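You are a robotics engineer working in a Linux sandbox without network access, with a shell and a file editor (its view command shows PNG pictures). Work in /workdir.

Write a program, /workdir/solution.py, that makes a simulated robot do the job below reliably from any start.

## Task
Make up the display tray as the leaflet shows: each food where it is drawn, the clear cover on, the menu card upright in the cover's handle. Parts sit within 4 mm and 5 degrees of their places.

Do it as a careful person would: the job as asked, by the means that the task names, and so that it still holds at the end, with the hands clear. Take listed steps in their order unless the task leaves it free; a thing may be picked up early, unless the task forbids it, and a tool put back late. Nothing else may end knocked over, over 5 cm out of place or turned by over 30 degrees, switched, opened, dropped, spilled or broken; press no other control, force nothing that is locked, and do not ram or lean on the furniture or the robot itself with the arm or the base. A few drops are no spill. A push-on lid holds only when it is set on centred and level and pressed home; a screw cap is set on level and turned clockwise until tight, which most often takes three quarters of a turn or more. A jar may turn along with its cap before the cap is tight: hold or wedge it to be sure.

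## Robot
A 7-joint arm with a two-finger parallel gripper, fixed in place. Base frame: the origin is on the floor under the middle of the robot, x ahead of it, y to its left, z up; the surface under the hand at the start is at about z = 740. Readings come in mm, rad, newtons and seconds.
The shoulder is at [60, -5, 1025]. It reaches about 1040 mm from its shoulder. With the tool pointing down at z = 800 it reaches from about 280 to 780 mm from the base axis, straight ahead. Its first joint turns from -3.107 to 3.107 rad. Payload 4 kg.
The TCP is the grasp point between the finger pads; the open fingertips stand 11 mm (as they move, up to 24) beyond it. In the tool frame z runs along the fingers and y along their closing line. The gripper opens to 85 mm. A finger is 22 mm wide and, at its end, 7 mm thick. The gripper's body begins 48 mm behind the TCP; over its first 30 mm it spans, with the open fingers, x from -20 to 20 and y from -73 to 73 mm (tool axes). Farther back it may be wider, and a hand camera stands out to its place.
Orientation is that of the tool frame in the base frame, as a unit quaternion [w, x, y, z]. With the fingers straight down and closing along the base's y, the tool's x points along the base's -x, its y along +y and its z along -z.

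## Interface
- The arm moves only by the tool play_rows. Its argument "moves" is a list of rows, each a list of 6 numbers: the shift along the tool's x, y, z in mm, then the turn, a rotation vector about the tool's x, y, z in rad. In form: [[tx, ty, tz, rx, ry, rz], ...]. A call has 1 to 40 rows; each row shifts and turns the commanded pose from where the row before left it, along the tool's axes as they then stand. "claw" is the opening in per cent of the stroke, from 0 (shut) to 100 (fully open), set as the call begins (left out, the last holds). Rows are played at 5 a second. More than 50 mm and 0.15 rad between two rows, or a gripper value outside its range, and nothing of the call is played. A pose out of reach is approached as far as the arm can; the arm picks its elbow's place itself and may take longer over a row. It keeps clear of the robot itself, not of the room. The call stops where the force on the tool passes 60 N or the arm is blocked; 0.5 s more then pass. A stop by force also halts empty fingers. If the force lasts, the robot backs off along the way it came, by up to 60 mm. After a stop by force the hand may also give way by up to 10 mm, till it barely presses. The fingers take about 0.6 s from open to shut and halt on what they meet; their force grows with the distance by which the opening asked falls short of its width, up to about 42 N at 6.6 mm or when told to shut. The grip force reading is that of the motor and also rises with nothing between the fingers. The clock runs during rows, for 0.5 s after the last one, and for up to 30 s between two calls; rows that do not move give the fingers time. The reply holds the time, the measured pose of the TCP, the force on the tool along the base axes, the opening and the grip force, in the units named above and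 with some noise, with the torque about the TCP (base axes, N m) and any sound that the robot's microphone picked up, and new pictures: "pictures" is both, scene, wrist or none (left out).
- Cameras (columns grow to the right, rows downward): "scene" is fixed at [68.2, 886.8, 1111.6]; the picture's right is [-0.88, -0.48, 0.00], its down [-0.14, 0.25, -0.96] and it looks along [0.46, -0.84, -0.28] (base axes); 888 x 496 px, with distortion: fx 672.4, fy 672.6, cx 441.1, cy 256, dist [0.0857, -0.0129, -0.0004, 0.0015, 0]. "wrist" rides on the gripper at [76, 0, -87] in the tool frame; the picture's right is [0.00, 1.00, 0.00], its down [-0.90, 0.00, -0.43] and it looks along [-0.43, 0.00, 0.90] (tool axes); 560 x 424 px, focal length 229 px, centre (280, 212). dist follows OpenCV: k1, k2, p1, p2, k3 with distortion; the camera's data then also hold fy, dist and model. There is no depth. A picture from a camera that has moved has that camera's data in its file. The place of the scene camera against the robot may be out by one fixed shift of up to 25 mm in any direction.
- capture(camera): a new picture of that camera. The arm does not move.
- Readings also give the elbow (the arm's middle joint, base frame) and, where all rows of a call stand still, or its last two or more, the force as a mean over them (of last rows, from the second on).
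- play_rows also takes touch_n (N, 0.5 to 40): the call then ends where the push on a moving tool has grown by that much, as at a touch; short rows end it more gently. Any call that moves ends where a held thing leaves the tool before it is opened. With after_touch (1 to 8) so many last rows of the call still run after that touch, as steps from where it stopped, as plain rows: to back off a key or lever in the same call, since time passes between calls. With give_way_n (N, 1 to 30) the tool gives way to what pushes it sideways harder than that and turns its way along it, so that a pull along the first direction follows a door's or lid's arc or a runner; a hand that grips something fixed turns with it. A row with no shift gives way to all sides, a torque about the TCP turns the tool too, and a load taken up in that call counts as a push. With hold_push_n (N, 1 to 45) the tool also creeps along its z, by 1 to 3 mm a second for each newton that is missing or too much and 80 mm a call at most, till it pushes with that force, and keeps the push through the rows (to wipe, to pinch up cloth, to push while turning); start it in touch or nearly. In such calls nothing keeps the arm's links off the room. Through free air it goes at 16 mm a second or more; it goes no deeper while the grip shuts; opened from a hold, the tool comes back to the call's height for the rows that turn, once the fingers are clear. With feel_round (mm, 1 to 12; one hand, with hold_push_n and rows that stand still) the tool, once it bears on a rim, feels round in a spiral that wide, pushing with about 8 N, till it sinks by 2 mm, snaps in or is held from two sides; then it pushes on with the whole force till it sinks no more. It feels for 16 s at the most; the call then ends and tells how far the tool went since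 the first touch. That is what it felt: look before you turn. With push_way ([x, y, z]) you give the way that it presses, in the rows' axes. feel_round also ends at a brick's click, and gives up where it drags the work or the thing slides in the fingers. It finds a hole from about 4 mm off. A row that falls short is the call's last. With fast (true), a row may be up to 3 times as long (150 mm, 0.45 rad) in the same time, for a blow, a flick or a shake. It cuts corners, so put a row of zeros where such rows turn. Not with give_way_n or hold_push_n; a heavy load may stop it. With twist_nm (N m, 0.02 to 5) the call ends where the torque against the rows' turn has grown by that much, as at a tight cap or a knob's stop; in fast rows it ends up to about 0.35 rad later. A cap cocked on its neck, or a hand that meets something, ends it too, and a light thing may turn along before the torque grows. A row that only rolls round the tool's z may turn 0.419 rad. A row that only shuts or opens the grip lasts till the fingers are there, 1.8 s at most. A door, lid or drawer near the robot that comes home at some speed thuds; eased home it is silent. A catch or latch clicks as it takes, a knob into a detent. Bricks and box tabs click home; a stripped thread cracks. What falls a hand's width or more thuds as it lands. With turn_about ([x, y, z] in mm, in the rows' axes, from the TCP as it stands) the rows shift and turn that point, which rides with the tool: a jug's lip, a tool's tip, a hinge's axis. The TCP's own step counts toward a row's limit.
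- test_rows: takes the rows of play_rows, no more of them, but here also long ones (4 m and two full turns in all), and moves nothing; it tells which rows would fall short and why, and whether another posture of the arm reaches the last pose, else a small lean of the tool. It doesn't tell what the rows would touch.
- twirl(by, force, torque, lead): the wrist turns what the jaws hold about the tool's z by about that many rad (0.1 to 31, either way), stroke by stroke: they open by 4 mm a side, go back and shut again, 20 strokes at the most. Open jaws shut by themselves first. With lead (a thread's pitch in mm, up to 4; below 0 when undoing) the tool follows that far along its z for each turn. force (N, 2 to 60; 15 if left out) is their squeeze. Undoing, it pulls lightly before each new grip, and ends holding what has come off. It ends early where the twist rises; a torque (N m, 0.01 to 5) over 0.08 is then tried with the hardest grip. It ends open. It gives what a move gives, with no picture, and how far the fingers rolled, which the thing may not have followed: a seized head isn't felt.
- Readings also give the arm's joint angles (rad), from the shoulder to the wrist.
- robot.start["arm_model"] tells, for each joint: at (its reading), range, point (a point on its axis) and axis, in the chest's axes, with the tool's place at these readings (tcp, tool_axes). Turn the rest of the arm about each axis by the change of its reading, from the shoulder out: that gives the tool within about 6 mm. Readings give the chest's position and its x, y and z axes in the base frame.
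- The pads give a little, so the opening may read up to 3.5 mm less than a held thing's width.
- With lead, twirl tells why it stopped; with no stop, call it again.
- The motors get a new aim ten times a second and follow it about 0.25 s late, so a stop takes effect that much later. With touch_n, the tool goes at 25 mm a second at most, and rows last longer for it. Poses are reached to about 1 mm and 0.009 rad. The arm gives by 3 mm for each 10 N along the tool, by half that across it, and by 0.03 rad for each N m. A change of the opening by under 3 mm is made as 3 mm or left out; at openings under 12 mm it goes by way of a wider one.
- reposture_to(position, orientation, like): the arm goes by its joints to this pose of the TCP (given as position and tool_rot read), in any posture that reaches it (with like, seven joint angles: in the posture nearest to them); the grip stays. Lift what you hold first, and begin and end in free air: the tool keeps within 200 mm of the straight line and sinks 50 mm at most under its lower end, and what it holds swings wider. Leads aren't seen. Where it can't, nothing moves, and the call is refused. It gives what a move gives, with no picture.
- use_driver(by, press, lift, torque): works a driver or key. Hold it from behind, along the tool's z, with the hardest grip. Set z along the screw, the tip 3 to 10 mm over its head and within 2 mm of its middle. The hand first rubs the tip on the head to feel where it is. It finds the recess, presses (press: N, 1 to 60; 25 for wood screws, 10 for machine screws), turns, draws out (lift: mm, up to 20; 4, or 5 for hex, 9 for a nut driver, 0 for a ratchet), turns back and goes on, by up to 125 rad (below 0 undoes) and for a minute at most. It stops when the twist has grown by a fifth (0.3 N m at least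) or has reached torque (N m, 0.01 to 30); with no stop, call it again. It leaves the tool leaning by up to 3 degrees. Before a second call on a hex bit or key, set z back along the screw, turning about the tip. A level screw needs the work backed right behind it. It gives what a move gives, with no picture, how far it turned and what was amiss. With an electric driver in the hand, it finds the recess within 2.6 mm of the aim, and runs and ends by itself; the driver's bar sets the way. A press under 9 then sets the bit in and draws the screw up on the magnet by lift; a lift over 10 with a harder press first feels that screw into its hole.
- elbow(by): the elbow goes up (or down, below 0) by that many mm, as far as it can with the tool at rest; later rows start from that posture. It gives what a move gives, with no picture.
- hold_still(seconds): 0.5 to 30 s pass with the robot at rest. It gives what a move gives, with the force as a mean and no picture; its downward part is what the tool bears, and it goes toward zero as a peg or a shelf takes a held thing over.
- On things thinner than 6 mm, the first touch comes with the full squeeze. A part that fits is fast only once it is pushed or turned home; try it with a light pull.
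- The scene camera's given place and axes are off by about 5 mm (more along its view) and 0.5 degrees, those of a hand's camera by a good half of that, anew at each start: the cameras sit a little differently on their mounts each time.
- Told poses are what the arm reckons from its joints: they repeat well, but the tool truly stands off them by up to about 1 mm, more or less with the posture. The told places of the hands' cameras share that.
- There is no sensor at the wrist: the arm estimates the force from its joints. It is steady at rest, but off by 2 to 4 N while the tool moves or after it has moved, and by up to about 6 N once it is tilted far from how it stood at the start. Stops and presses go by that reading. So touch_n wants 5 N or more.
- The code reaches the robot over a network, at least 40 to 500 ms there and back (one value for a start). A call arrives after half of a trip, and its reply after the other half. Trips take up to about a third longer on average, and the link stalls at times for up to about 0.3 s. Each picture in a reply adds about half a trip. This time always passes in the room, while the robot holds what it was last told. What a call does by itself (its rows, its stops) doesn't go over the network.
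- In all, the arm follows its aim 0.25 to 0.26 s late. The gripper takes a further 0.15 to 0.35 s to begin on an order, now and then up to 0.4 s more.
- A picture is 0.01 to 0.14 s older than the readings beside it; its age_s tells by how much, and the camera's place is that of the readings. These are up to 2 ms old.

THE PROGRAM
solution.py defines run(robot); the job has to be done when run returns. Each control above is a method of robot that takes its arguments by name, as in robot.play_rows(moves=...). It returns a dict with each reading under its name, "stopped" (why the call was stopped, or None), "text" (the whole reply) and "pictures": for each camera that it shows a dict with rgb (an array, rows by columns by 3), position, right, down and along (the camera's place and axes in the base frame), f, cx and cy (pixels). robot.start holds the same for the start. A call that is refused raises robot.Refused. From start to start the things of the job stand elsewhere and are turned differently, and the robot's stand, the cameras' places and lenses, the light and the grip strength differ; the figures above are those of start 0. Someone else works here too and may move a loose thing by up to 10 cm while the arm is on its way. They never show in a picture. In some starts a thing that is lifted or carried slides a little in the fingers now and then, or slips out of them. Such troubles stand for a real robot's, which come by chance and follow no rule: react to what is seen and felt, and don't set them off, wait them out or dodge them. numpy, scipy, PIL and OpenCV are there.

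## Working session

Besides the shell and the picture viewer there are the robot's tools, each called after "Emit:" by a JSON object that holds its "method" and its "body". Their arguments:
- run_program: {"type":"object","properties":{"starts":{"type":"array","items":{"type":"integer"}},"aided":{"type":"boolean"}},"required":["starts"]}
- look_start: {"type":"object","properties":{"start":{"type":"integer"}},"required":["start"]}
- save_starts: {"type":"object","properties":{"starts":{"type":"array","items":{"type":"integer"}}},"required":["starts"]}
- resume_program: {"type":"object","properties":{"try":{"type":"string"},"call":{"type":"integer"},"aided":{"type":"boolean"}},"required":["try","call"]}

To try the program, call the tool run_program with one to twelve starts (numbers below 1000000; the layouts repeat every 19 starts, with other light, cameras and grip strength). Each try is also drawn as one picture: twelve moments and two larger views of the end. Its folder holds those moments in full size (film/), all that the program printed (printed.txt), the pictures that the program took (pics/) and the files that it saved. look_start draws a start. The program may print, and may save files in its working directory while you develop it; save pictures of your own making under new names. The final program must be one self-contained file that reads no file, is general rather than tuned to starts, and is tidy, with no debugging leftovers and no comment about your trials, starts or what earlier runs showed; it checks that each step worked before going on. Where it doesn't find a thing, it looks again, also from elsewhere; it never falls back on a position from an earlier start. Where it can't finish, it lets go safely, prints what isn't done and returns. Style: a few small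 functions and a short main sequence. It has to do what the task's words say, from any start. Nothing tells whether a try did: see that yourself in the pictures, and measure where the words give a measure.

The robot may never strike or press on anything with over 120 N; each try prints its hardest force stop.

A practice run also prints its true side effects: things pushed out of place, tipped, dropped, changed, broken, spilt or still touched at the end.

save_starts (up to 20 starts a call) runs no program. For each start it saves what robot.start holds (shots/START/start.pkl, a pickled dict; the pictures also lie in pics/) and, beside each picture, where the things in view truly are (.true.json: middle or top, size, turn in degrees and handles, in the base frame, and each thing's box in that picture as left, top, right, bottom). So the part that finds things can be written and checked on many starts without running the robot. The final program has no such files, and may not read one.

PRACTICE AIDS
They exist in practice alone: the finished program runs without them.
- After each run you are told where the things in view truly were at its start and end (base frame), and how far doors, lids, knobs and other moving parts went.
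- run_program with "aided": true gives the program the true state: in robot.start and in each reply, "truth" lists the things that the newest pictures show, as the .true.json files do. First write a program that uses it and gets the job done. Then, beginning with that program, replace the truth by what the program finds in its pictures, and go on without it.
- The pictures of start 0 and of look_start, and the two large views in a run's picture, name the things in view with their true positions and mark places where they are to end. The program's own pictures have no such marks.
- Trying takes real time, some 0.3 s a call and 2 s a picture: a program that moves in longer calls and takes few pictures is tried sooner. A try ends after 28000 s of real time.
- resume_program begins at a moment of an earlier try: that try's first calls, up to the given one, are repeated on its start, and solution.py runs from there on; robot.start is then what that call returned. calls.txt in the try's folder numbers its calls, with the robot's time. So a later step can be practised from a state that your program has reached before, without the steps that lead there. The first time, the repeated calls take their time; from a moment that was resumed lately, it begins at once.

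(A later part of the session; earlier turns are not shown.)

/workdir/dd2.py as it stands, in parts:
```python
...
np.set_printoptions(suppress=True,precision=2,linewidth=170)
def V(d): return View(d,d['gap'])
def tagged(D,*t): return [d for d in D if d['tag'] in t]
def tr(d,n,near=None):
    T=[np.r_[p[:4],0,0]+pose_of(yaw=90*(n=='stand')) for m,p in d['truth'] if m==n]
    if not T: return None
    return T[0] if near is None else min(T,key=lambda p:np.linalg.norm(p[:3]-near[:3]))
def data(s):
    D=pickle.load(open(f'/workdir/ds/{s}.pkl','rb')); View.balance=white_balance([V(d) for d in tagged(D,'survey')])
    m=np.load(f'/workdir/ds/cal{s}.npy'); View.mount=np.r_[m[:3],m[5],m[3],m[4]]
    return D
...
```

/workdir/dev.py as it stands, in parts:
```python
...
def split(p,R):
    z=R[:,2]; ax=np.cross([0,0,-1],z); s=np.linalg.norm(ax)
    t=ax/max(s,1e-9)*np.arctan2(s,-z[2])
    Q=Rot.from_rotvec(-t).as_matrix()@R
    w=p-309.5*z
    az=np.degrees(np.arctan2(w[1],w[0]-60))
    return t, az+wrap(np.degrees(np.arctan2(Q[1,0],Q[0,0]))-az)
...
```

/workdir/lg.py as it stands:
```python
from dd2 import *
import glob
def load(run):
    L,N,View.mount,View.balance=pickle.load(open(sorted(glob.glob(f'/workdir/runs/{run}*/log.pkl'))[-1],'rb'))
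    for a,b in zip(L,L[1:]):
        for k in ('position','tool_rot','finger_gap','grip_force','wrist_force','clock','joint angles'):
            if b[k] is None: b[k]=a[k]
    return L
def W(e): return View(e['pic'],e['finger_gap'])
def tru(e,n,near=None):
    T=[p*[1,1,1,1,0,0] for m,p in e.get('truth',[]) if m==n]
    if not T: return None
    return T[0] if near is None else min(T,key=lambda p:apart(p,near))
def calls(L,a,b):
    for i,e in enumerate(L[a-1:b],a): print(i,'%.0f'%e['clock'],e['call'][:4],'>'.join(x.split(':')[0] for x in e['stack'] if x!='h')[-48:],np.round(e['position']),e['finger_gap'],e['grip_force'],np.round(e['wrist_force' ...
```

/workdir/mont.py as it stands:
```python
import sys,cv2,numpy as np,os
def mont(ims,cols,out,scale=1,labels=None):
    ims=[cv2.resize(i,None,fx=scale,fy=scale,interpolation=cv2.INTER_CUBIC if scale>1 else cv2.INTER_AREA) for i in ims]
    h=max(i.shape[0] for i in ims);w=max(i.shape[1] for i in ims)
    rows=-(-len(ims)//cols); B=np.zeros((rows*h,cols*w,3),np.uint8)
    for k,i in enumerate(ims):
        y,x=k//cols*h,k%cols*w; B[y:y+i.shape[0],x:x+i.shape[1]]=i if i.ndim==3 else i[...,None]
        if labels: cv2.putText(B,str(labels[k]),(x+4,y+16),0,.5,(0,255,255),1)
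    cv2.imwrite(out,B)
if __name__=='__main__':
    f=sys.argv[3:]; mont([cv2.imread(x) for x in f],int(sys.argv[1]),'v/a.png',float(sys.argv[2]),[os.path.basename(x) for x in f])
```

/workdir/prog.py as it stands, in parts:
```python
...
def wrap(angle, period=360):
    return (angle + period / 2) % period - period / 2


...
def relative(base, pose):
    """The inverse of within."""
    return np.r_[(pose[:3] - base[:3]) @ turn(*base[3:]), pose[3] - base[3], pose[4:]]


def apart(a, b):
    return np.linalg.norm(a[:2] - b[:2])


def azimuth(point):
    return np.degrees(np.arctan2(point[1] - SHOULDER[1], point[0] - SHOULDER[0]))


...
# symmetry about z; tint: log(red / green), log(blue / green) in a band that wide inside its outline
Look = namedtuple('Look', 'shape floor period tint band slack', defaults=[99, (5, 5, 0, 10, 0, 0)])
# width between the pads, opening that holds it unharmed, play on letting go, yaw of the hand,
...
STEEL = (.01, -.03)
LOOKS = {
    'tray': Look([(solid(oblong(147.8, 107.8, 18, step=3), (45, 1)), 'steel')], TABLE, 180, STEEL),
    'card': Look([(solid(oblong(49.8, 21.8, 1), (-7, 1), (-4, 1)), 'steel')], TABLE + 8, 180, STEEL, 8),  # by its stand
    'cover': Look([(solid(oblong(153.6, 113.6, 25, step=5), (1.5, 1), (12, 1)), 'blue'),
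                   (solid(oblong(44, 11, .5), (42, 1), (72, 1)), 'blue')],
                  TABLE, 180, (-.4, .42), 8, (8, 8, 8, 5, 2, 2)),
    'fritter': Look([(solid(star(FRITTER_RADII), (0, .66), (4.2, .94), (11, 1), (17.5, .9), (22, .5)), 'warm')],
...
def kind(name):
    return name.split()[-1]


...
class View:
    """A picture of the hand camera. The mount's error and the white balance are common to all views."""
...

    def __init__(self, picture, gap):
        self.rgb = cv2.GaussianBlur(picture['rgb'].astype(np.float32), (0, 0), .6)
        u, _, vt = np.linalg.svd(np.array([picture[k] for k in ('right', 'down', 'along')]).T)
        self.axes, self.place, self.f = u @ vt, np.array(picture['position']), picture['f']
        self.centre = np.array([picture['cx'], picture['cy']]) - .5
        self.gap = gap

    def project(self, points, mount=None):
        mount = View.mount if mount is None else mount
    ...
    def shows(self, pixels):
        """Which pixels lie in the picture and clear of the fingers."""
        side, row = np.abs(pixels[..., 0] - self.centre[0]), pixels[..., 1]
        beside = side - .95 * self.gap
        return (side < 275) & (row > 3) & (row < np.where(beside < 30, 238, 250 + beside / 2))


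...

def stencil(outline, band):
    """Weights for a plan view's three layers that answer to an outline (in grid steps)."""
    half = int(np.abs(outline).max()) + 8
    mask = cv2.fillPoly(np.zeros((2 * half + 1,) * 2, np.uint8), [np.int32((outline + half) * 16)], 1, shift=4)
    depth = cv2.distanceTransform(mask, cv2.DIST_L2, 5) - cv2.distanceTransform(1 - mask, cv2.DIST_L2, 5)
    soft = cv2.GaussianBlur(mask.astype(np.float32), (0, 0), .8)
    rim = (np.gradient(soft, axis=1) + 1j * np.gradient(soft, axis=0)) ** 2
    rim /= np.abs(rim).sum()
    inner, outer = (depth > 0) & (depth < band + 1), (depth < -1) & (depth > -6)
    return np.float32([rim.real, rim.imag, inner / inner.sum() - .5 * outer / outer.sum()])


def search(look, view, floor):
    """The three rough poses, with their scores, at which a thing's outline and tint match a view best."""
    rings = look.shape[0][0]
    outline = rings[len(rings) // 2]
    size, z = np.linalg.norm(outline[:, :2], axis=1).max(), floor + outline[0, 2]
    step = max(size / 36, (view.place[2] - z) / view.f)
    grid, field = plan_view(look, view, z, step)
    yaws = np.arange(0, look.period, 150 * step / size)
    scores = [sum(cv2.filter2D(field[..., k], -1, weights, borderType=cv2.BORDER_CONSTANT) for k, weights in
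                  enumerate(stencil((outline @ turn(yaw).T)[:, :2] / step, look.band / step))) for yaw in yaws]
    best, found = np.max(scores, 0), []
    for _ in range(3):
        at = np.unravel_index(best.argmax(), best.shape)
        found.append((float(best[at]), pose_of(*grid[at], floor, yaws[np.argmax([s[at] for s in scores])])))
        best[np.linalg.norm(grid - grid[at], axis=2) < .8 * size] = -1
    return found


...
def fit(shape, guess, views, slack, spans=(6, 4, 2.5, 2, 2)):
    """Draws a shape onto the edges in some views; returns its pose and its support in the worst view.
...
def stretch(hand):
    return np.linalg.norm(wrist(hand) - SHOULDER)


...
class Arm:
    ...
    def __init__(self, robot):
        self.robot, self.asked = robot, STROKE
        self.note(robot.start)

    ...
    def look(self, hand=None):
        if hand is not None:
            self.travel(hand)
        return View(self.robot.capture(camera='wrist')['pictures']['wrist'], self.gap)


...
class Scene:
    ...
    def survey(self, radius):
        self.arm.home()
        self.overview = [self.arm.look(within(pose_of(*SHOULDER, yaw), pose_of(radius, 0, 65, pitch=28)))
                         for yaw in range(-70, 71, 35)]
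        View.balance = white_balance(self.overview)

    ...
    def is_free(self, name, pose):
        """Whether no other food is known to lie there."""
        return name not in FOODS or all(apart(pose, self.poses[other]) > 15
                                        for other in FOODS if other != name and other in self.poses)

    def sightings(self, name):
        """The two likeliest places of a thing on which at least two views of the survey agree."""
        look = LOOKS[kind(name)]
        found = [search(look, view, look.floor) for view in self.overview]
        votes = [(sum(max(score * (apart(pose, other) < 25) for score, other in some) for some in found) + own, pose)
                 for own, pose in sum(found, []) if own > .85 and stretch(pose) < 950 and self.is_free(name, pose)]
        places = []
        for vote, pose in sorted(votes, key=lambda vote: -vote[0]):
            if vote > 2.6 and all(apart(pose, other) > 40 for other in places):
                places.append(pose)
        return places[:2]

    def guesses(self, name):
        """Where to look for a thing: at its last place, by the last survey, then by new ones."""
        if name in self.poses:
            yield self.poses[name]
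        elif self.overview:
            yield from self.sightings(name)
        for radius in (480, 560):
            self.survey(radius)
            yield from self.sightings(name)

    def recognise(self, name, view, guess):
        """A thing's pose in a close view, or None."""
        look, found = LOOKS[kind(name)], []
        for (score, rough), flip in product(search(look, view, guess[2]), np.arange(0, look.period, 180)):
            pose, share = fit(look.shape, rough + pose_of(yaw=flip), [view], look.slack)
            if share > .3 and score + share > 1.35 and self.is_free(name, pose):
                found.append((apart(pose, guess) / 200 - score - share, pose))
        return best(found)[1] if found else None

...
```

View /workdir/start0/pics/000_scene.png

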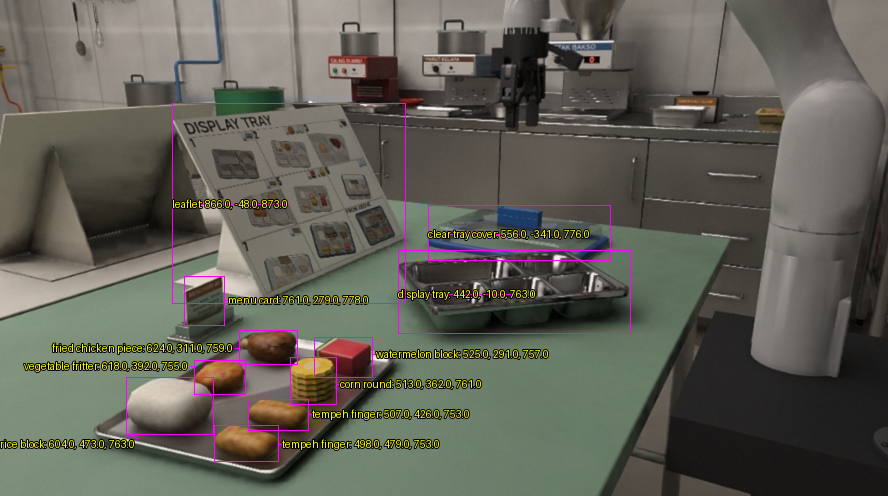

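View /workdir/v/leaf.png

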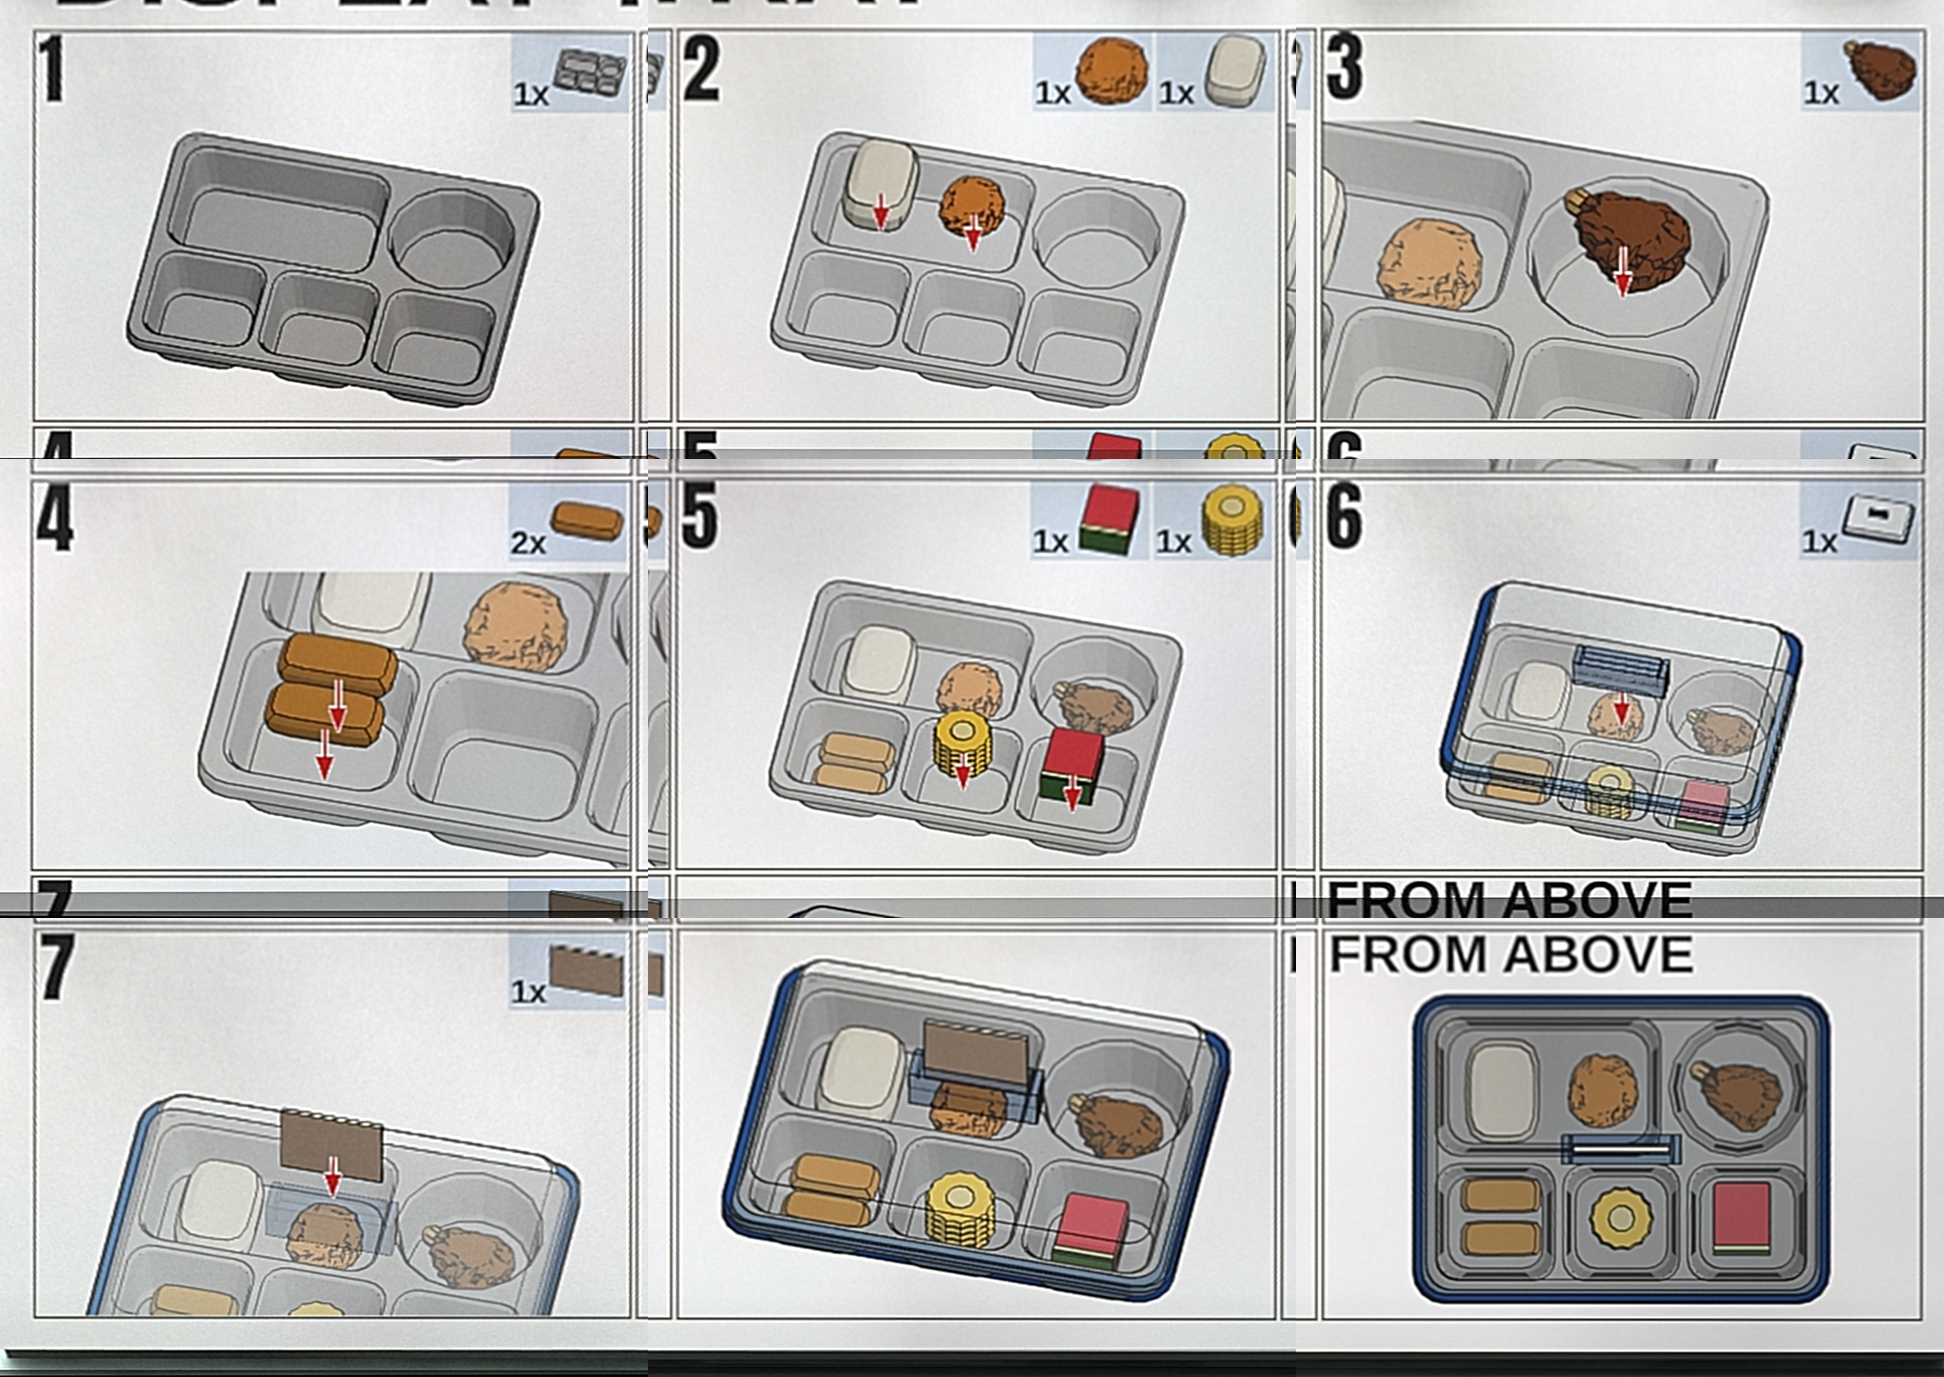

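```bash
cd /workdir && ls -t *.py | head -5; cat t4.py; echo ------; cat t.py | head -60; python -c "
from dd2 import *
D=data(0); print([ (d['tag'],d['gap']) for d in D]); print(D[0].keys())
for s in range(19):
    D=data(s); T={}
    for d in tagged(D,'survey'):
        for m,p in d['truth']: T[m]=p
    print(s,{k:(int(np.hypot(T[k][0]-60,T[k][1])),int(azimuth(T[k]))) for k in ('tray','cover','stand','pan','leaflet') if k in T})
"
```

```text
t.py
spy.py
prog.py
lg.py
solution.py
from learn import *
G=gather('corn',['corn:'+t for t in('top','hover','lift','over','placed')],range(1,19,2))
for nm,sh in (('top bright',[(solid(star([21.7,23.2]*14),(34,1)),'bright')]),('top any',[(solid(star([21.7,23.2]*14),(34,1)),'any')]),('top warm',[(solid(star([21.7,23.2]*14),(34,1)),'warm')])):
    print(nm); report(sh,G,[5,5,1,5,0,0])
------
from dd2 import *
import sys
from collections import Counter
for n in sys.argv[1:]:
    C=Counter(); M={}; rank=[]
    for s in range(19):
        D=data(s); k=LOOKS[n]; F=sorted([c for d in tagged(D,'survey') for c in search(k,V(d),k.floor)],key=lambda c:-c[0])
        A=tagged(D,'tray')[-1]['truth']+[t for d in tagged(D,'survey') for t in d['truth']]; L=tr(tagged(D,'tray')[0],'leaflet'); P=[]
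        for sc,p in F:
            if sc<.85 or any(apart(p,q)<40 for q in P): continue
            P.append(p); r=relative(L,p); d,m=min((apart(p,q),m) for m,q in A)
            m='TRUE' if min(apart(p,q) for m,q in A if m==n)<25 else 'LEAF' if abs(r[0])<330 and r[1]>-110 and np.hypot(*p[:2])>700 else m if d<150 else 'other'
            C[m]+=1; M.setdefault(m,[]).append(sc)
            if m=='TRUE': rank.append(len(P))
    print(n,{m:(c,round(min(M[m]) if m=='TRUE' else max(M[m]),2)) for m,c in C.items()},'ranks',Counter(rank),flush=True)
[('survey', 85.2), ('survey', 85.2), ('survey', 85.2), ('survey', 85.2), ('tray', 85.2), ('tray', 85.2), ('tray', 85.2), ('tray', 85.2), ('fritter:top', 85.2), ('fritter:hover', 68.4), ('fritter:down', 68.0), ('fritter:lift', 48.8), ('fritter:over', 48.8), ('fritter:set', 48.8), ('fritter:placed', 56.8), ('rice:top', 85.2), ('rice:hover', 68.4), ('rice:down', 68.4), ('rice:lift', 52.8), ('rice:over', 52.8), ('rice:set', 52.8), ('rice:placed', 56.8), ('chicken:top', 85.2), ('chicken:hover', 60.4), ('chicken:down', 60.4), ('chicken:lift', 45.6), ('chicken:over', 45.6), ('chicken:set', 45.6), ('chicken:placed', 48.8), ('tempeh:top', 84.8), ('tempeh:hover', 40.4), ('tempeh:down', 40.4), ('tempeh:lift', 25.6), ('tempeh:over', 25.6), ('tempeh:set', 25.6), ('tempeh:placed', 28.8), ('tempeh:pushed', 85.2), ('tempeh:top', 85.2), ('tempeh:hover', 39.6), ('tempeh:down', 39.6), ('tempeh:lift', 25.6), ('tempeh:over', 25.6), ('tempeh:set', 25.6), ('tempeh:placed', 28.4), ('melon:top', 85.2), ('melon:hover', 55.2), ('melon:down', 55.2), ('melon:lift', 40.8), ('melon:over', 40.8), ('melon:set', 40.4), ('melon:placed', 43.6), ('corn:top', 85.2), ('corn:hover', 60.4), ('corn:down', 60.4), ('corn:lift', 46.0), ('corn:over', 46.0), ('corn:set', 46.0), ('corn:placed',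 48.4), ('cover:top', 85.2), ('cover:hover', 45.2), ('cover:lift', 22.0), ('cover:over', 22.0), ('cover:low', 22.0), ('cover:set', 22.0), ('cover:press', 22.0), ('cover:placed', 85.2), ('card:top', 85.2), ('card:hover', 24.4), ('card:down', 24.4), ('card:grip', 3.2), ('card:lift', 3.2), ('card:over', 2.8), ('card:set', 2.8), ('card:placed', 85.2)]
dict_keys(['position', 'right', 'down', 'along', 'f', 'cx', 'cy', 'age_s', 'rgb', 'tag', 'gap', 'tcp', 'quat', 'truth'])
0 {'tray': (382, -1), 'cover': (601, -34), 'pan': (635, 37), 'leaflet': (807, -3)}
1 {'tray': (509, -13), 'cover': (722, -38), 'stand': (707, 5), 'pan': (522, 21)}
2 {'tray': (578, -56), 'cover': (750, -87), 'pan': (635, -21)}
3 {'tray': (539, -7), 'cover': (699, -33), 'pan': (578, 37)}
4 {'tray': (460, -11), 'cover': (691, -40), 'stand': (711, 2), 'pan': (536, 28)}
5 {'tray': (520, 4), 'cover': (515, -34), 'stand': (761, 27), 'pan': (617, 36), 'leaflet': (823, -1)}
6 {'tray': (615, 14), 'cover': (686, -25), 'pan': (680, 42)}
7 {'tray': (631, -10), 'cover': (692, -42), 'stand': (713, 14), 'pan': (564, 22)}
8 {'tray': (482, 5), 'cover': (667, -27), 'stand': (753, 31), 'pan': (641, 42), 'leaflet': (839, 4)}
9 {'tray': (576, -11), 'cover': (691, -43), 'stand': (668, 14), 'pan': (492, 22)}
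10 {'tray': (627, -7), 'cover': (687, -41), 'pan': (626, 27)}
11 {'tray': (565, 1), 'cover': (731, -29), 'pan': (662, 35)}
12 {'tray': (468, 5), 'cover': (684, -33), 'stand': (732, 21), 'pan': (596, 40)}
13 {'tray': (541, -11), 'cover': (698, -40), 'pan': (592, 26)}
14 {'tray': (562, -17), 'cover': (768, -51), 'pan': (527, 16)}
15 {'tray': (531, -6), 'cover': (705, -35), 'pan': (622, 23)}
16 {'tray': (617, 3), 'cover': (597, -26), 'pan': (657, 36)}
17 {'tray': (659, -10), 'cover': (722, -44), 'pan': (624, 22)}
18 {'tray': (590, -9), 'cover': (702, -38), 'stand': (732, 10), 'pan': (553, 30)}
```

```bash
cd /workdir && python -c "
from dd2 import *
ims=[]
for s,tags in ((0,['survey']),(8,['card:top','fritter:hover','tempeh:hover','fritter:lift','cover:over'])):
  D=data(s)
  for d in tagged(D,*tags):
    v=V(d); im=np.ascontiguousarray(d['rgb'][...,::-1]).copy()
    px=np.indices((424,560))[::-1].transpose(1,2,0).astype(float)
    m=v.shows(px).astype(np.uint8); c,_=cv2.findContours(m,cv2.RETR_LIST,cv2.CHAIN_APPROX_NONE); cv2.drawContours(im,c,-1,(0,255,255),1); ims.append(im)
mont(ims[:9],3,'v/a.png',.9)
"
```

```text
(no output)
```

View /workdir/v/a.png

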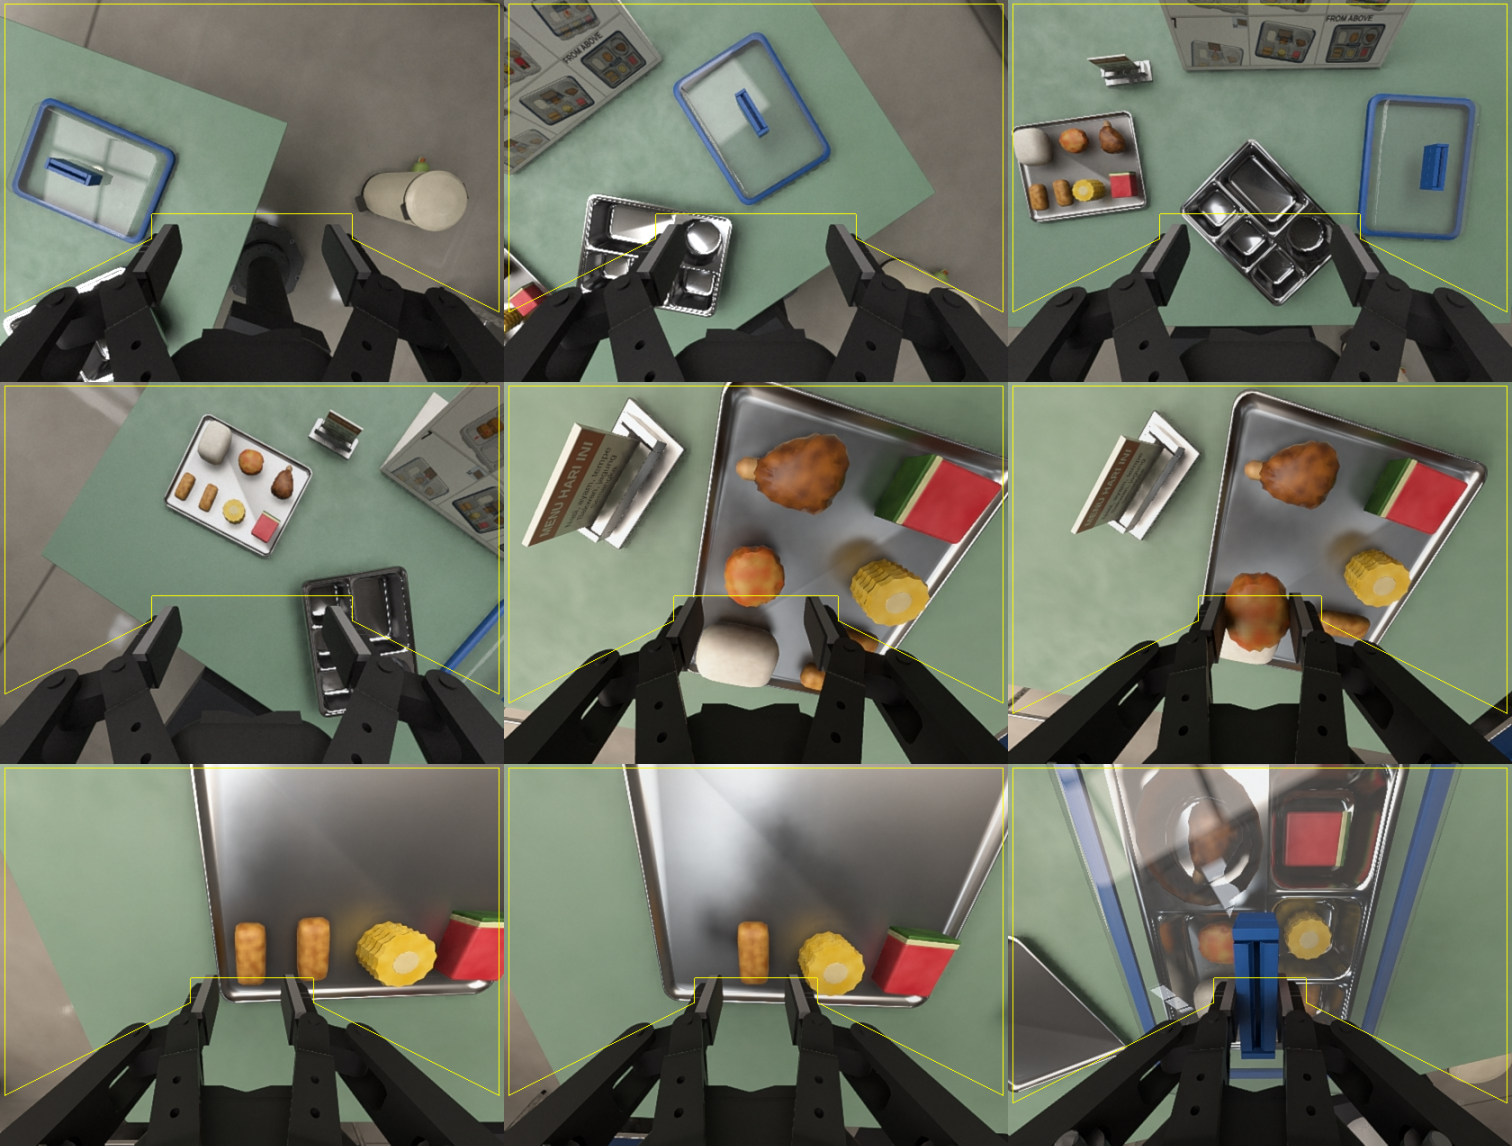

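```bash
cd /workdir && python - <<'E'
import re
s=open('prog.py').read()
s=s.replace("""    def __init__(self, picture, gap):""","""    def __init__(self, picture, gap, holding):""")
s=s.replace("""        self.gap = gap

    def project""","""        self.gap, self.holding = gap, holding

    def project""")
s=s.replace("""        return (side < 275) & (row > 3) & (row < np.where(beside < 30, 238, 250 + beside / 2))""",
"""        between = (beside < -7) & (not self.holding)
        return (side < 275) & (row > 3) & (row < np.select([between, beside < 30], [340, 238], 250 + beside / 2))""")
s=s.replace("['pictures']['wrist'], self.gap)","['pictures']['wrist'], self.gap, self.holding)")
s=s.replace("def stencil(outline, band):","def stencil(outline, band, contrast):")
s=s.replace("inner / inner.sum() - .5 * outer / outer.sum()","inner / inner.sum() - contrast * outer / outer.sum()")
s=s.replace("look.band / step)))","look.band / step, look.contrast)))")
s=s.replace("'shape floor period tint band slack', defaults=[99, (5, 5, 0, 10, 0, 0)])","'shape floor period tint band contrast slack', defaults=[99, .5, (5, 5, 0, 10, 0, 0)])")
s=s.replace("TABLE + 8, 180, STEEL, 8),","TABLE + 8, 180, STEEL, 8, 1),")
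s=s.replace("(-.4, .42), 8, (8, 8, 8, 5, 2, 2))","(-.4, .42), 8, .5, (8, 8, 8, 5, 2, 2))")
open('prog.py','w').write(s)
s=open('dd2.py').read()
s=s.replace("def V(d): return View(d,d['gap'])","def V(d): return View(d,d['gap'],d['tag'].split(':')[-1] in('lift','over','set','low','press','grip'))")
open('dd2.py','w').write(s)
s=open('lg.py').read()
s=s.replace("View(e['pic'],e['finger_gap'])","View(e['pic'],e['finger_gap'],e['grip_force']>1.5)")
open('lg.py','w').write(s)
E
cat > t5.py <<'E'
from dd2 import *
import sys
from collections import Counter
import prog
n='card'
for W,band in ((1,8),(1.5,8),(1,5),(1,12)):
    C=Counter(); M={}; rank=[]
    k=LOOKS[n]._replace(contrast=W,band=band)
    for s in range(19):
        D=data(s); F=sorted([c for d in tagged(D,'survey') for c in search(k,V(d),k.floor)],key=lambda c:-c[0])
        A=tagged(D,'tray')[-1]['truth']+[t for d in tagged(D,'survey') for t in d['truth']]; L=tr(tagged(D,'tray')[0],'leaflet'); P=[]
        for sc,p in F:
            if sc<.7 or any(apart(p,q)<40 for q in P): continue
            P.append(p); r=relative(L,p); d,m=min((apart(p,q),m) for m,q in A)
            m='TRUE' if min(apart(p,q) for m,q in A if m==n)<25 else 'LEAF' if abs(r[0])<330 and r[1]>-110 and np.hypot(*p[:2])>700 else m if d<150 else 'other'
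            C[m]+=1; M.setdefault(m,[]).append(sc)
            if m=='TRUE': rank.append(len(P))
    print(W,band,{m:(c,round(min(M[m]) if m=='TRUE' else max(M[m]),2)) for m,c in C.items()},'ranks',Counter(rank),flush=True)
E
(time python t5.py > a.out 2>&1) 2>&1 | grep real & python t.py tray cover melon rice corn > b.out 2>&1; wait; cat a.out b.out
```

```text
real	4m15.575s
1 8 {'TRUE': (19, 0.88), 'other': (31, 0.96), 'tray': (55, 1.0), 'chicken': (12, 0.99), 'card': (2, 0.87), 'tempeh': (1, 0.76), 'melon': (7, 0.92), 'pan': (1, 0.76), 'cover': (4, 0.75), 'LEAF': (1, 0.78), 'stand': (1, 0.85), 'leaflet': (1, 0.71)} ranks Counter({1: 17, 2: 1, 3: 1})
1.5 8 {'TRUE': (19, 0.86), 'other': (6, 0.77), 'tray': (9, 0.87), 'LEAF': (1, 0.73), 'melon': (3, 0.72), 'cover': (1, 0.72), 'chicken': (6, 0.9)} ranks Counter({1: 19})
1 5 {'TRUE': (19, 0.85), 'other': (30, 0.94), 'tray': (54, 0.96), 'chicken': (13, 0.91), 'card': (2, 0.86), 'tempeh': (2, 0.81), 'corn': (1, 0.71), 'pan': (1, 0.74), 'melon': (4, 0.91), 'LEAF': (1, 0.76), 'cover': (2, 0.73), 'stand': (1, 0.83), 'leaflet': (1, 0.71)} ranks Counter({1: 16, 3: 2, 2: 1})
1 12 {'TRUE': (19, 0.88), 'other': (35, 0.98), 'tray': (55, 1.02), 'pan': (1, 0.75), 'card': (2, 0.88), 'melon': (7, 0.92), 'corn': (2, 0.73), 'tempeh': (1, 0.72), 'chicken': (10, 1.05), 'LEAF': (1, 0.78), 'cover': (3, 0.76), 'stand': (1, 0.86), 'leaflet': (1, 0.72)} ranks Counter({1: 15, 2: 2, 3: 2})
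tray {'TRUE': (19, 0.99), 'tray': (1, 0.91), 'pan': (1, 0.85)} ranks Counter({1: 19})
cover {'TRUE': (19, 1.01)} ranks Counter({1: 19})
melon {'TRUE': (19, 0.92)} ranks Counter({1: 19})
rice {'TRUE': (18, 1.16), 'other': (40, 1.1), 'tray': (80, 1.24), 'card': (1, 1.06), 'pan': (4, 0.99), 'melon': (1, 1.09), 'chicken': (2, 1.13), 'LEAF': (1, 0.87)} ranks Counter({1: 18})
corn {'TRUE': (19, 1.04), 'fritter': (1, 0.97)} ranks Counter({1: 19})
```

```bash
cd /workdir && python - <<'E'
s=open('prog.py').read()
a=s.index("    def sightings(self, name):"); b=s.index("    def guesses(self, name):")
s=s[:a]+'''    def sightings(self, name):
        """The three likeliest places of a thing by the survey."""
        look, places = LOOKS[kind(name)], []
        found = [sighting for view in self.overview for sighting in search(look, view, look.floor)]
        for score, pose in sorted(found, key=lambda sighting: -sighting[0]):
            fresh = all(apart(pose, other) > 40 for other in places)
            if score > .8 and fresh and stretch(pose) < 950 and self.is_free(name, pose):
                places.append(pose)
        return places[:3]

'''+s[b:]
s=s.replace("STEEL, 8, 1),","STEEL, 8, 1.5),")
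s=s.replace("for radius in (480, 560):","for radius in (480, 390):")
open('prog.py','w').write(s)
E
cat > t6.py <<'E'
from dd2 import *
k=LOOKS['card']
for s in range(19):
    D=data(s)
    for d in tagged(D,'card:top'):
        v=V(d); T=tr(d,'card'); out=[]
        for sc,p in search(k,v,k.floor):
            q,sh=fit(k.shape,p,[v],k.slack); out.append('%.2f+%.2f d%.1f a%.1f'%(sc,sh,apart(q,T),wrap(q[3]-T[3],180)))
        print(s,out)
E
python t6.py
```

```text
0 ['1.39+0.96 d0.7 a-0.0', '0.59+0.49 d149.4 a84.5', '0.54+0.40 d280.7 a1.9']
1 ['1.43+0.90 d1.5 a-0.3', '0.49+0.34 d136.2 a80.1', '0.46+0.00 d268.3 a57.2']
2 ['1.25+0.96 d1.7 a0.2', '0.89+0.01 d275.1 a57.8', '0.68+0.49 d201.4 a-77.2']
3 ['1.23+0.96 d1.9 a0.8', '0.60+0.38 d217.8 a89.8', '0.52+0.02 d263.5 a-2.3']
4 ['1.28+0.94 d0.8 a-0.1', '0.62+0.19 d361.2 a78.6', '0.61+0.42 d232.0 a29.1']
5 ['1.33+0.83 d1.6 a-0.0', '0.55+0.09 d347.6 a-78.1', '0.54+0.49 d186.4 a85.2']
6 ['1.41+0.87 d1.4 a0.5', '0.54+0.33 d264.3 a23.7', '0.52+0.34 d113.4 a23.3']
7 ['1.49+0.94 d1.2 a0.1', '0.65+0.36 d170.6 a22.3', '0.57+0.36 d85.3 a21.9']
8 ['1.00+0.92 d1.3 a0.5', '0.56+0.32 d90.7 a28.4', '0.54+0.16 d236.1 a-61.1']
9 ['1.36+0.84 d1.4 a-0.2', '0.61+0.45 d193.1 a87.3', '0.55+0.39 d124.7 a-2.9']
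10 ['1.07+0.86 d0.7 a-0.1', '0.70+0.46 d223.7 a-77.5', '0.51+0.05 d313.5 a-85.7']
11 ['1.51+0.81 d0.5 a-0.2', '0.68+0.48 d233.1 a69.8', '0.57+0.33 d253.8 a73.8']
12 ['1.39+0.96 d3.4 a-0.2', '0.61+0.00 d278.7 a3.5', '0.54+0.37 d141.1 a36.9']
13 ['1.44+0.96 d2.1 a0.3', '0.55+0.35 d213.6 a50.9', '0.53+0.35 d152.2 a-40.4']
14 ['1.25+0.96 d2.1 a-0.4', '0.57+0.59 d116.6 a-70.5', '0.49+0.05 d242.7 a-80.6']
15 ['1.32+0.49 d2.4 a-0.5', '0.53+0.41 d156.9 a31.4', '0.44+0.00 d247.2 a-79.0']
16 ['1.52+0.96 d1.9 a0.1', '0.56+0.47 d149.1 a62.5', '0.52+0.02 d246.5 a-29.3']
17 ['1.54+0.96 d2.3 a0.1', '0.68+0.70 d200.4 a72.0', '0.62+0.60 d218.0 a-89.5']
18 ['1.42+0.96 d2.6 a0.2', '0.60+0.04 d295.1 a19.1', '0.52+0.64 d258.9 a3.5']
```

```bash
cd /workdir && sed -i 's/if share > .3 and score + share > 1.35 and self.is_free/if score > .75 and share > .3 and score + share > 1.35 and self.is_free/' prog.py && cat > t6.py <<'E'
from dd2 import *
k=LOOKS['card']
for s in range(19):
    D=data(s)
    for d in tagged(D,'card:top'):
        v=V(d); T=tr(d,'card'); sc,p=search(k,v,k.floor)[0]
        q,sh=fit(k.shape,p,[v],k.slack); print(s,relative(T,q)[:4], relative(T,tr(d,'stand'))[:4],[p[4] for m,p in d['truth'] if m=='card'])
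E
python t6.py
```

```text
0 [ -0.47   0.51   0.   179.95] [ -0.89   1.1   -8.   180.  ] [np.float64(2.0)]
1 [ -0.45   1.4    0.   179.74] [ -0.32   1.38  -8.   180.  ] [np.float64(2.0)]
2 [ -0.53   1.59   0.   180.2 ] [  0.57   0.82  -8.   180.  ] [np.float64(2.0)]
3 [ -1.14   1.53   0.   180.78] [  0.03   1.    -8.   180.  ] [np.float64(2.0)]
4 [  0.69   0.35   0.   179.86] [  0.87   1.11  -8.   180.  ] [np.float64(2.0)]
5 [ -0.21   1.57   0.   179.96] [ -0.16   0.99  -8.   180.  ] [np.float64(2.0)]
6 [ -0.28   1.4    0.   180.46] [ -0.14   0.99  -8.   180.  ] [np.float64(2.0)]
7 [  1.09   0.44   0.   180.12] [  0.71   1.22  -8.   180.  ] [np.float64(2.0)]
8 [ -1.31   0.2    0.   180.55] [ -0.44   0.9   -8.   180.  ] [np.float64(2.0)]
9 [  0.41   1.36   0.   179.77] [  0.1   2.   -8.  180. ] [np.float64(2.0)]
10 [ -0.18   0.71   0.   179.93] [  0.   1.  -8. 180.] [np.float64(2.0)]
11 [  0.14   0.48   0.   179.77] [  0.02   1.    -8.   180.  ] [np.float64(2.0)]
12 [  1.34   3.16   0.   179.84] [ -0.33   0.95  -8.   180.  ] [np.float64(2.0)]
13 [  0.14   2.09   0.   180.26] [ -0.64   1.26  -8.   180.  ] [np.float64(2.0)]
14 [  1.29   1.66   0.   179.55] [ -0.31   0.95  -8.   180.  ] [np.float64(2.0)]
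15 [ -0.16   2.41   0.   179.47] [ -0.28   0.96  -8.   180.  ] [np.float64(2.0)]
16 [ -1.08   1.52   0.   180.07] [ -0.32   1.38  -8.   180.  ] [np.float64(2.0)]
17 [ -0.52   2.2    0.   180.1 ] [  0.03   1.    -8.   180.  ] [np.float64(2.0)]
18 [ -0.79   2.52   0.   180.2 ] [ -0.62   1.9   -8.   180.  ] [np.float64(2.0)]
```

Emit:
{"method": "run_program", "body": {"starts": [19,21,33], "aided": true}}

```text
start 19: the program ran to its end; ended at 465 s after 228 calls; force stops 0; side effects: none; picture: runs/023_start19/film.png
truly, at the start (base frame, mm): display tray middle [442.0, -10.0, 763.0], turned -46.0 degrees; rice block middle [604.0, 473.0, 763.0], turned 8.0 degrees; vegetable fritter middle [618.0, 392.0, 755.0], turned -62.0 degrees; fried chicken piece middle [624.0, 311.0, 759.0], turned 15.0 degrees; tempeh finger middle [498.0, 479.0, 753.0], turned 6.0 degrees; tempeh finger middle [507.0, 425.0, 753.0], turned 11.0 degrees; corn round middle [514.0, 362.0, 761.0], turned -82.0 degrees; watermelon block middle [525.0, 291.0, 757.0], turned -86.0 degrees; clear tray cover middle [556.0, -341.0, 776.0], turned -94.0 degrees; menu card middle [761.0, 279.0, 778.0], turned -84.0 degrees
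truly, at the end (base frame, mm): display tray middle [441.0, -12.0, 763.0], turned -46.0 degrees; rice block middle [533.0, 21.0, 762.0], turned -46.0 degrees; vegetable fritter middle [481.0, -35.0, 754.0], turned -47.0 degrees; fried chicken piece middle [411.0, -101.0, 758.0], turned 15.0 degrees; tempeh finger middle [481.0, 73.0, 753.0], turned 44.0 degrees; tempeh finger middle [458.0, 96.0, 753.0], turned 44.0 degrees; corn round middle [405.0, 25.0, 760.0], turned -97.0 degrees; watermelon block middle [340.0, -36.0, 756.0], turned 44.0 degrees; clear tray cover middle [441.0, -11.0, 813.0], turned -46.0 degrees; menu card middle [441.0, -11.0, 865.0], turned -136.0 degrees
95 ! place_food:inner tempeh ['lower', 'set_down', 'carry'] 9: the force on the tool changed by as much a [] (476 81 779) 23.9
227 card (0.0 0.1 0.2) true (0.0 0.0 0.0 0.0)
The tray is made up.

start 21: the program ran to its end; ended at 415 s after 218 calls; force stops 0; side effects: none; picture: runs/023_start21/film.png
truly, at the start (base frame, mm): display tray middle [379.0, -482.0, 763.0], turned 90.0 degrees; rice block middle [741.0, -214.0, 763.0], turned -43.0 degrees; vegetable fritter middle [688.0, -276.0, 755.0], turned -113.0 degrees; fried chicken piece middle [630.0, -332.0, 759.0], turned -36.0 degrees; tempeh finger middle [678.0, -128.0, 753.0], turned -45.0 degrees; tempeh finger middle [643.0, -169.0, 753.0], turned -40.0 degrees; corn round middle [598.0, -215.0, 761.0], turned -133.0 degrees; watermelon block middle [551.0, -269.0, 757.0], turned -137.0 degrees; clear tray cover middle [95.0, -750.0, 776.0], turned -131.0 degrees; menu card middle [722.0, -385.0, 778.0], turned -145.0 degrees; portion pan middle [650.0, -235.0, 746.0], turned -133.0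 degrees
truly, at the end (base frame, mm): display tray middle [378.0, -500.0, 763.0], turned 95.0 degrees; rice block middle [288.0, -464.0, 762.0], turned -85.0 degrees; vegetable fritter middle [363.0, -459.0, 754.0], turned 94.0 degrees; fried chicken piece middle [457.0, -450.0, 758.0], turned 153.0 degrees; tempeh finger middle [290.0, -570.0, 753.0], turned 0.0 degrees; tempeh finger middle [292.0, -533.0, 753.0], turned 4.0 degrees; corn round middle [598.0, -215.0, 761.0], turned -133.0 degrees; watermelon block middle [551.0, -269.0, 757.0], turned -137.0 degrees; clear tray cover middle [95.0, -750.0, 776.0], turned -131.0 degrees; menu card middle [722.0, -385.0, 778.0], turned -145.0 degrees; leaflet middle [574.0, -747.0, 873.0], turned -135.0 degrees
63 rice (-0.7 2.8 0.0) true (0.0 3.0 0.0 0.0)
95 chicken (3.7 -0.3 -1.7) true (4.0 -1.3 -2.0 0.0)
122 ! place_food:inner tempeh ['lower', 'set_down', 'carry'] 8: the held thing left the tool; the commande [] (292 -523 781) 22.1
169 outer tempeh (-3.9 -0.5 -0.8) true (-4.0 1.0 -1.0 0.0)
172 ! place_food:outer tempeh ['lower', 'pick_up:outer tempeh', 'move:outer tempeh'] 10: the force on the tool changed by as much  [] (288 -547 785) 32.0
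173 move failed outer tempeh 32.3
175 outer tempeh (-4.0 -0.6 -0.8) true (-4.0 0.0 -1.0 0.0)
178 ! place_food:outer tempeh ['lower', 'pick_up:outer tempeh', 'move:outer tempeh'] 10: the force on the tool changed by as much  [] (289 -550 785) 32.0
179 move failed outer tempeh 32.3
181 outer tempeh (-4.1 -0.5 -1.2) true (-3.2 0.6 -1.0 0.0)
184 ! place_food:outer tempeh ['lower', 'pick_up:outer tempeh', 'move:outer tempeh'] 10: the force on the tool changed by as much  [] (289 -554 784) 32.0
185 move failed outer tempeh 32.3
187 outer tempeh (-4.0 -0.6 -1.1) true (-4.4 0.2 -1.0 0.0)
190 ! place_food:outer tempeh ['lower', 'pick_up:outer tempeh', 'move:outer tempeh'] 10: the force on the tool changed by as much  [] (290 -558 782) 32.3
191 move failed outer tempeh 32.3
193 outer tempeh (-4.1 -0.5 -0.9) true (-3.4 -0.8 0.0 0.0)
199 move failed outer tempeh 32.0
203 outer tempeh (-4.8 1.1 -2.1) true (-5.6 3.4 -2.0 0.0)
209 move failed outer tempeh 32.3
211 outer tempeh (-4.7 2.2 -3.7) true (-3.7 2.3 -3.0 0.0)
214 ! place_food:outer tempeh ['lower', 'pick_up:outer tempeh', 'move:outer tempeh'] 10: the force on the tool changed by as much  [] (290 -569 779) 32.3
217 move failed outer tempeh 32.3
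Not done: the outer tempeh does not come to its place.

start 33: the program ran to its end; ended at 432 s after 219 calls; force stops 0; side effects: none; picture: runs/023_start33/film.png
truly, at the start (base frame, mm): display tray middle [596.0, -171.0, 763.0], turned -12.0 degrees; rice block middle [621.0, 228.0, 763.0], turned -4.0 degrees; vegetable fritter middle [619.0, 147.0, 755.0], turned -74.0 degrees; fried chicken piece middle [610.0, 66.0, 759.0], turned 3.0 degrees; tempeh finger middle [518.0, 255.0, 753.0], turned -6.0 degrees; tempeh finger middle [517.0, 201.0, 753.0], turned -1.0 degrees; corn round middle [511.0, 137.0, 761.0], turned -94.0 degrees; watermelon block middle [508.0, 65.0, 757.0], turned -98.0 degrees; clear tray cover middle [541.0, -599.0, 776.0], turned -44.0 degrees; menu card middle [811.0, 71.0, 778.0], turned -108.0 degrees; portion pan middle [564.0, 154.0, 746.0], turned -94.0 degrees
truly, at the end (base frame, mm): display tray middle [596.0, -172.0, 763.0], turned -12.0 degrees; rice block middle [655.0, -95.0, 762.0], turned -12.0 degrees; vegetable fritter middle [641.0, -169.0, 754.0], turned -12.0 degrees; fried chicken piece middle [622.0, -263.0, 758.0], turned 48.0 degrees; tempeh finger middle [583.0, -79.0, 753.0], turned 77.0 degrees; tempeh finger middle [550.0, -73.0, 753.0], turned 78.0 degrees; corn round middle [545.0, -160.0, 760.0], turned -116.0 degrees; watermelon block middle [529.0, -249.0, 756.0], turned 77.0 degrees; clear tray cover middle [541.0, -599.0, 776.0], turned -44.0 degrees; menu card middle [811.0, 71.0, 778.0], turned -108.0 degrees; portion pan middle [564.0, 153.0, 746.0], turned -94.0 degrees; card stand middle [812.0, 71.0, 751.0], turned -18.0 degrees
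49 ! place_food:rice ['carry', 'move:rice'] 4: the held thing left the tool; the commande [] (624 228 801) 48.7
53 move failed rice 48.7
120 inner tempeh (0.4 2.2 -2.9) true (0.7 1.9 -1.0 0.0)
184 no tray at (597 -172)
196 survey 480
198 no tray at (598 -170)
200 no tray at (545 134)
212 survey 390
214 no tray at (597 -171)
216 no tray at (501 142)
218 no tray at (606 152)
Not done: the tray is not to be seen.
```

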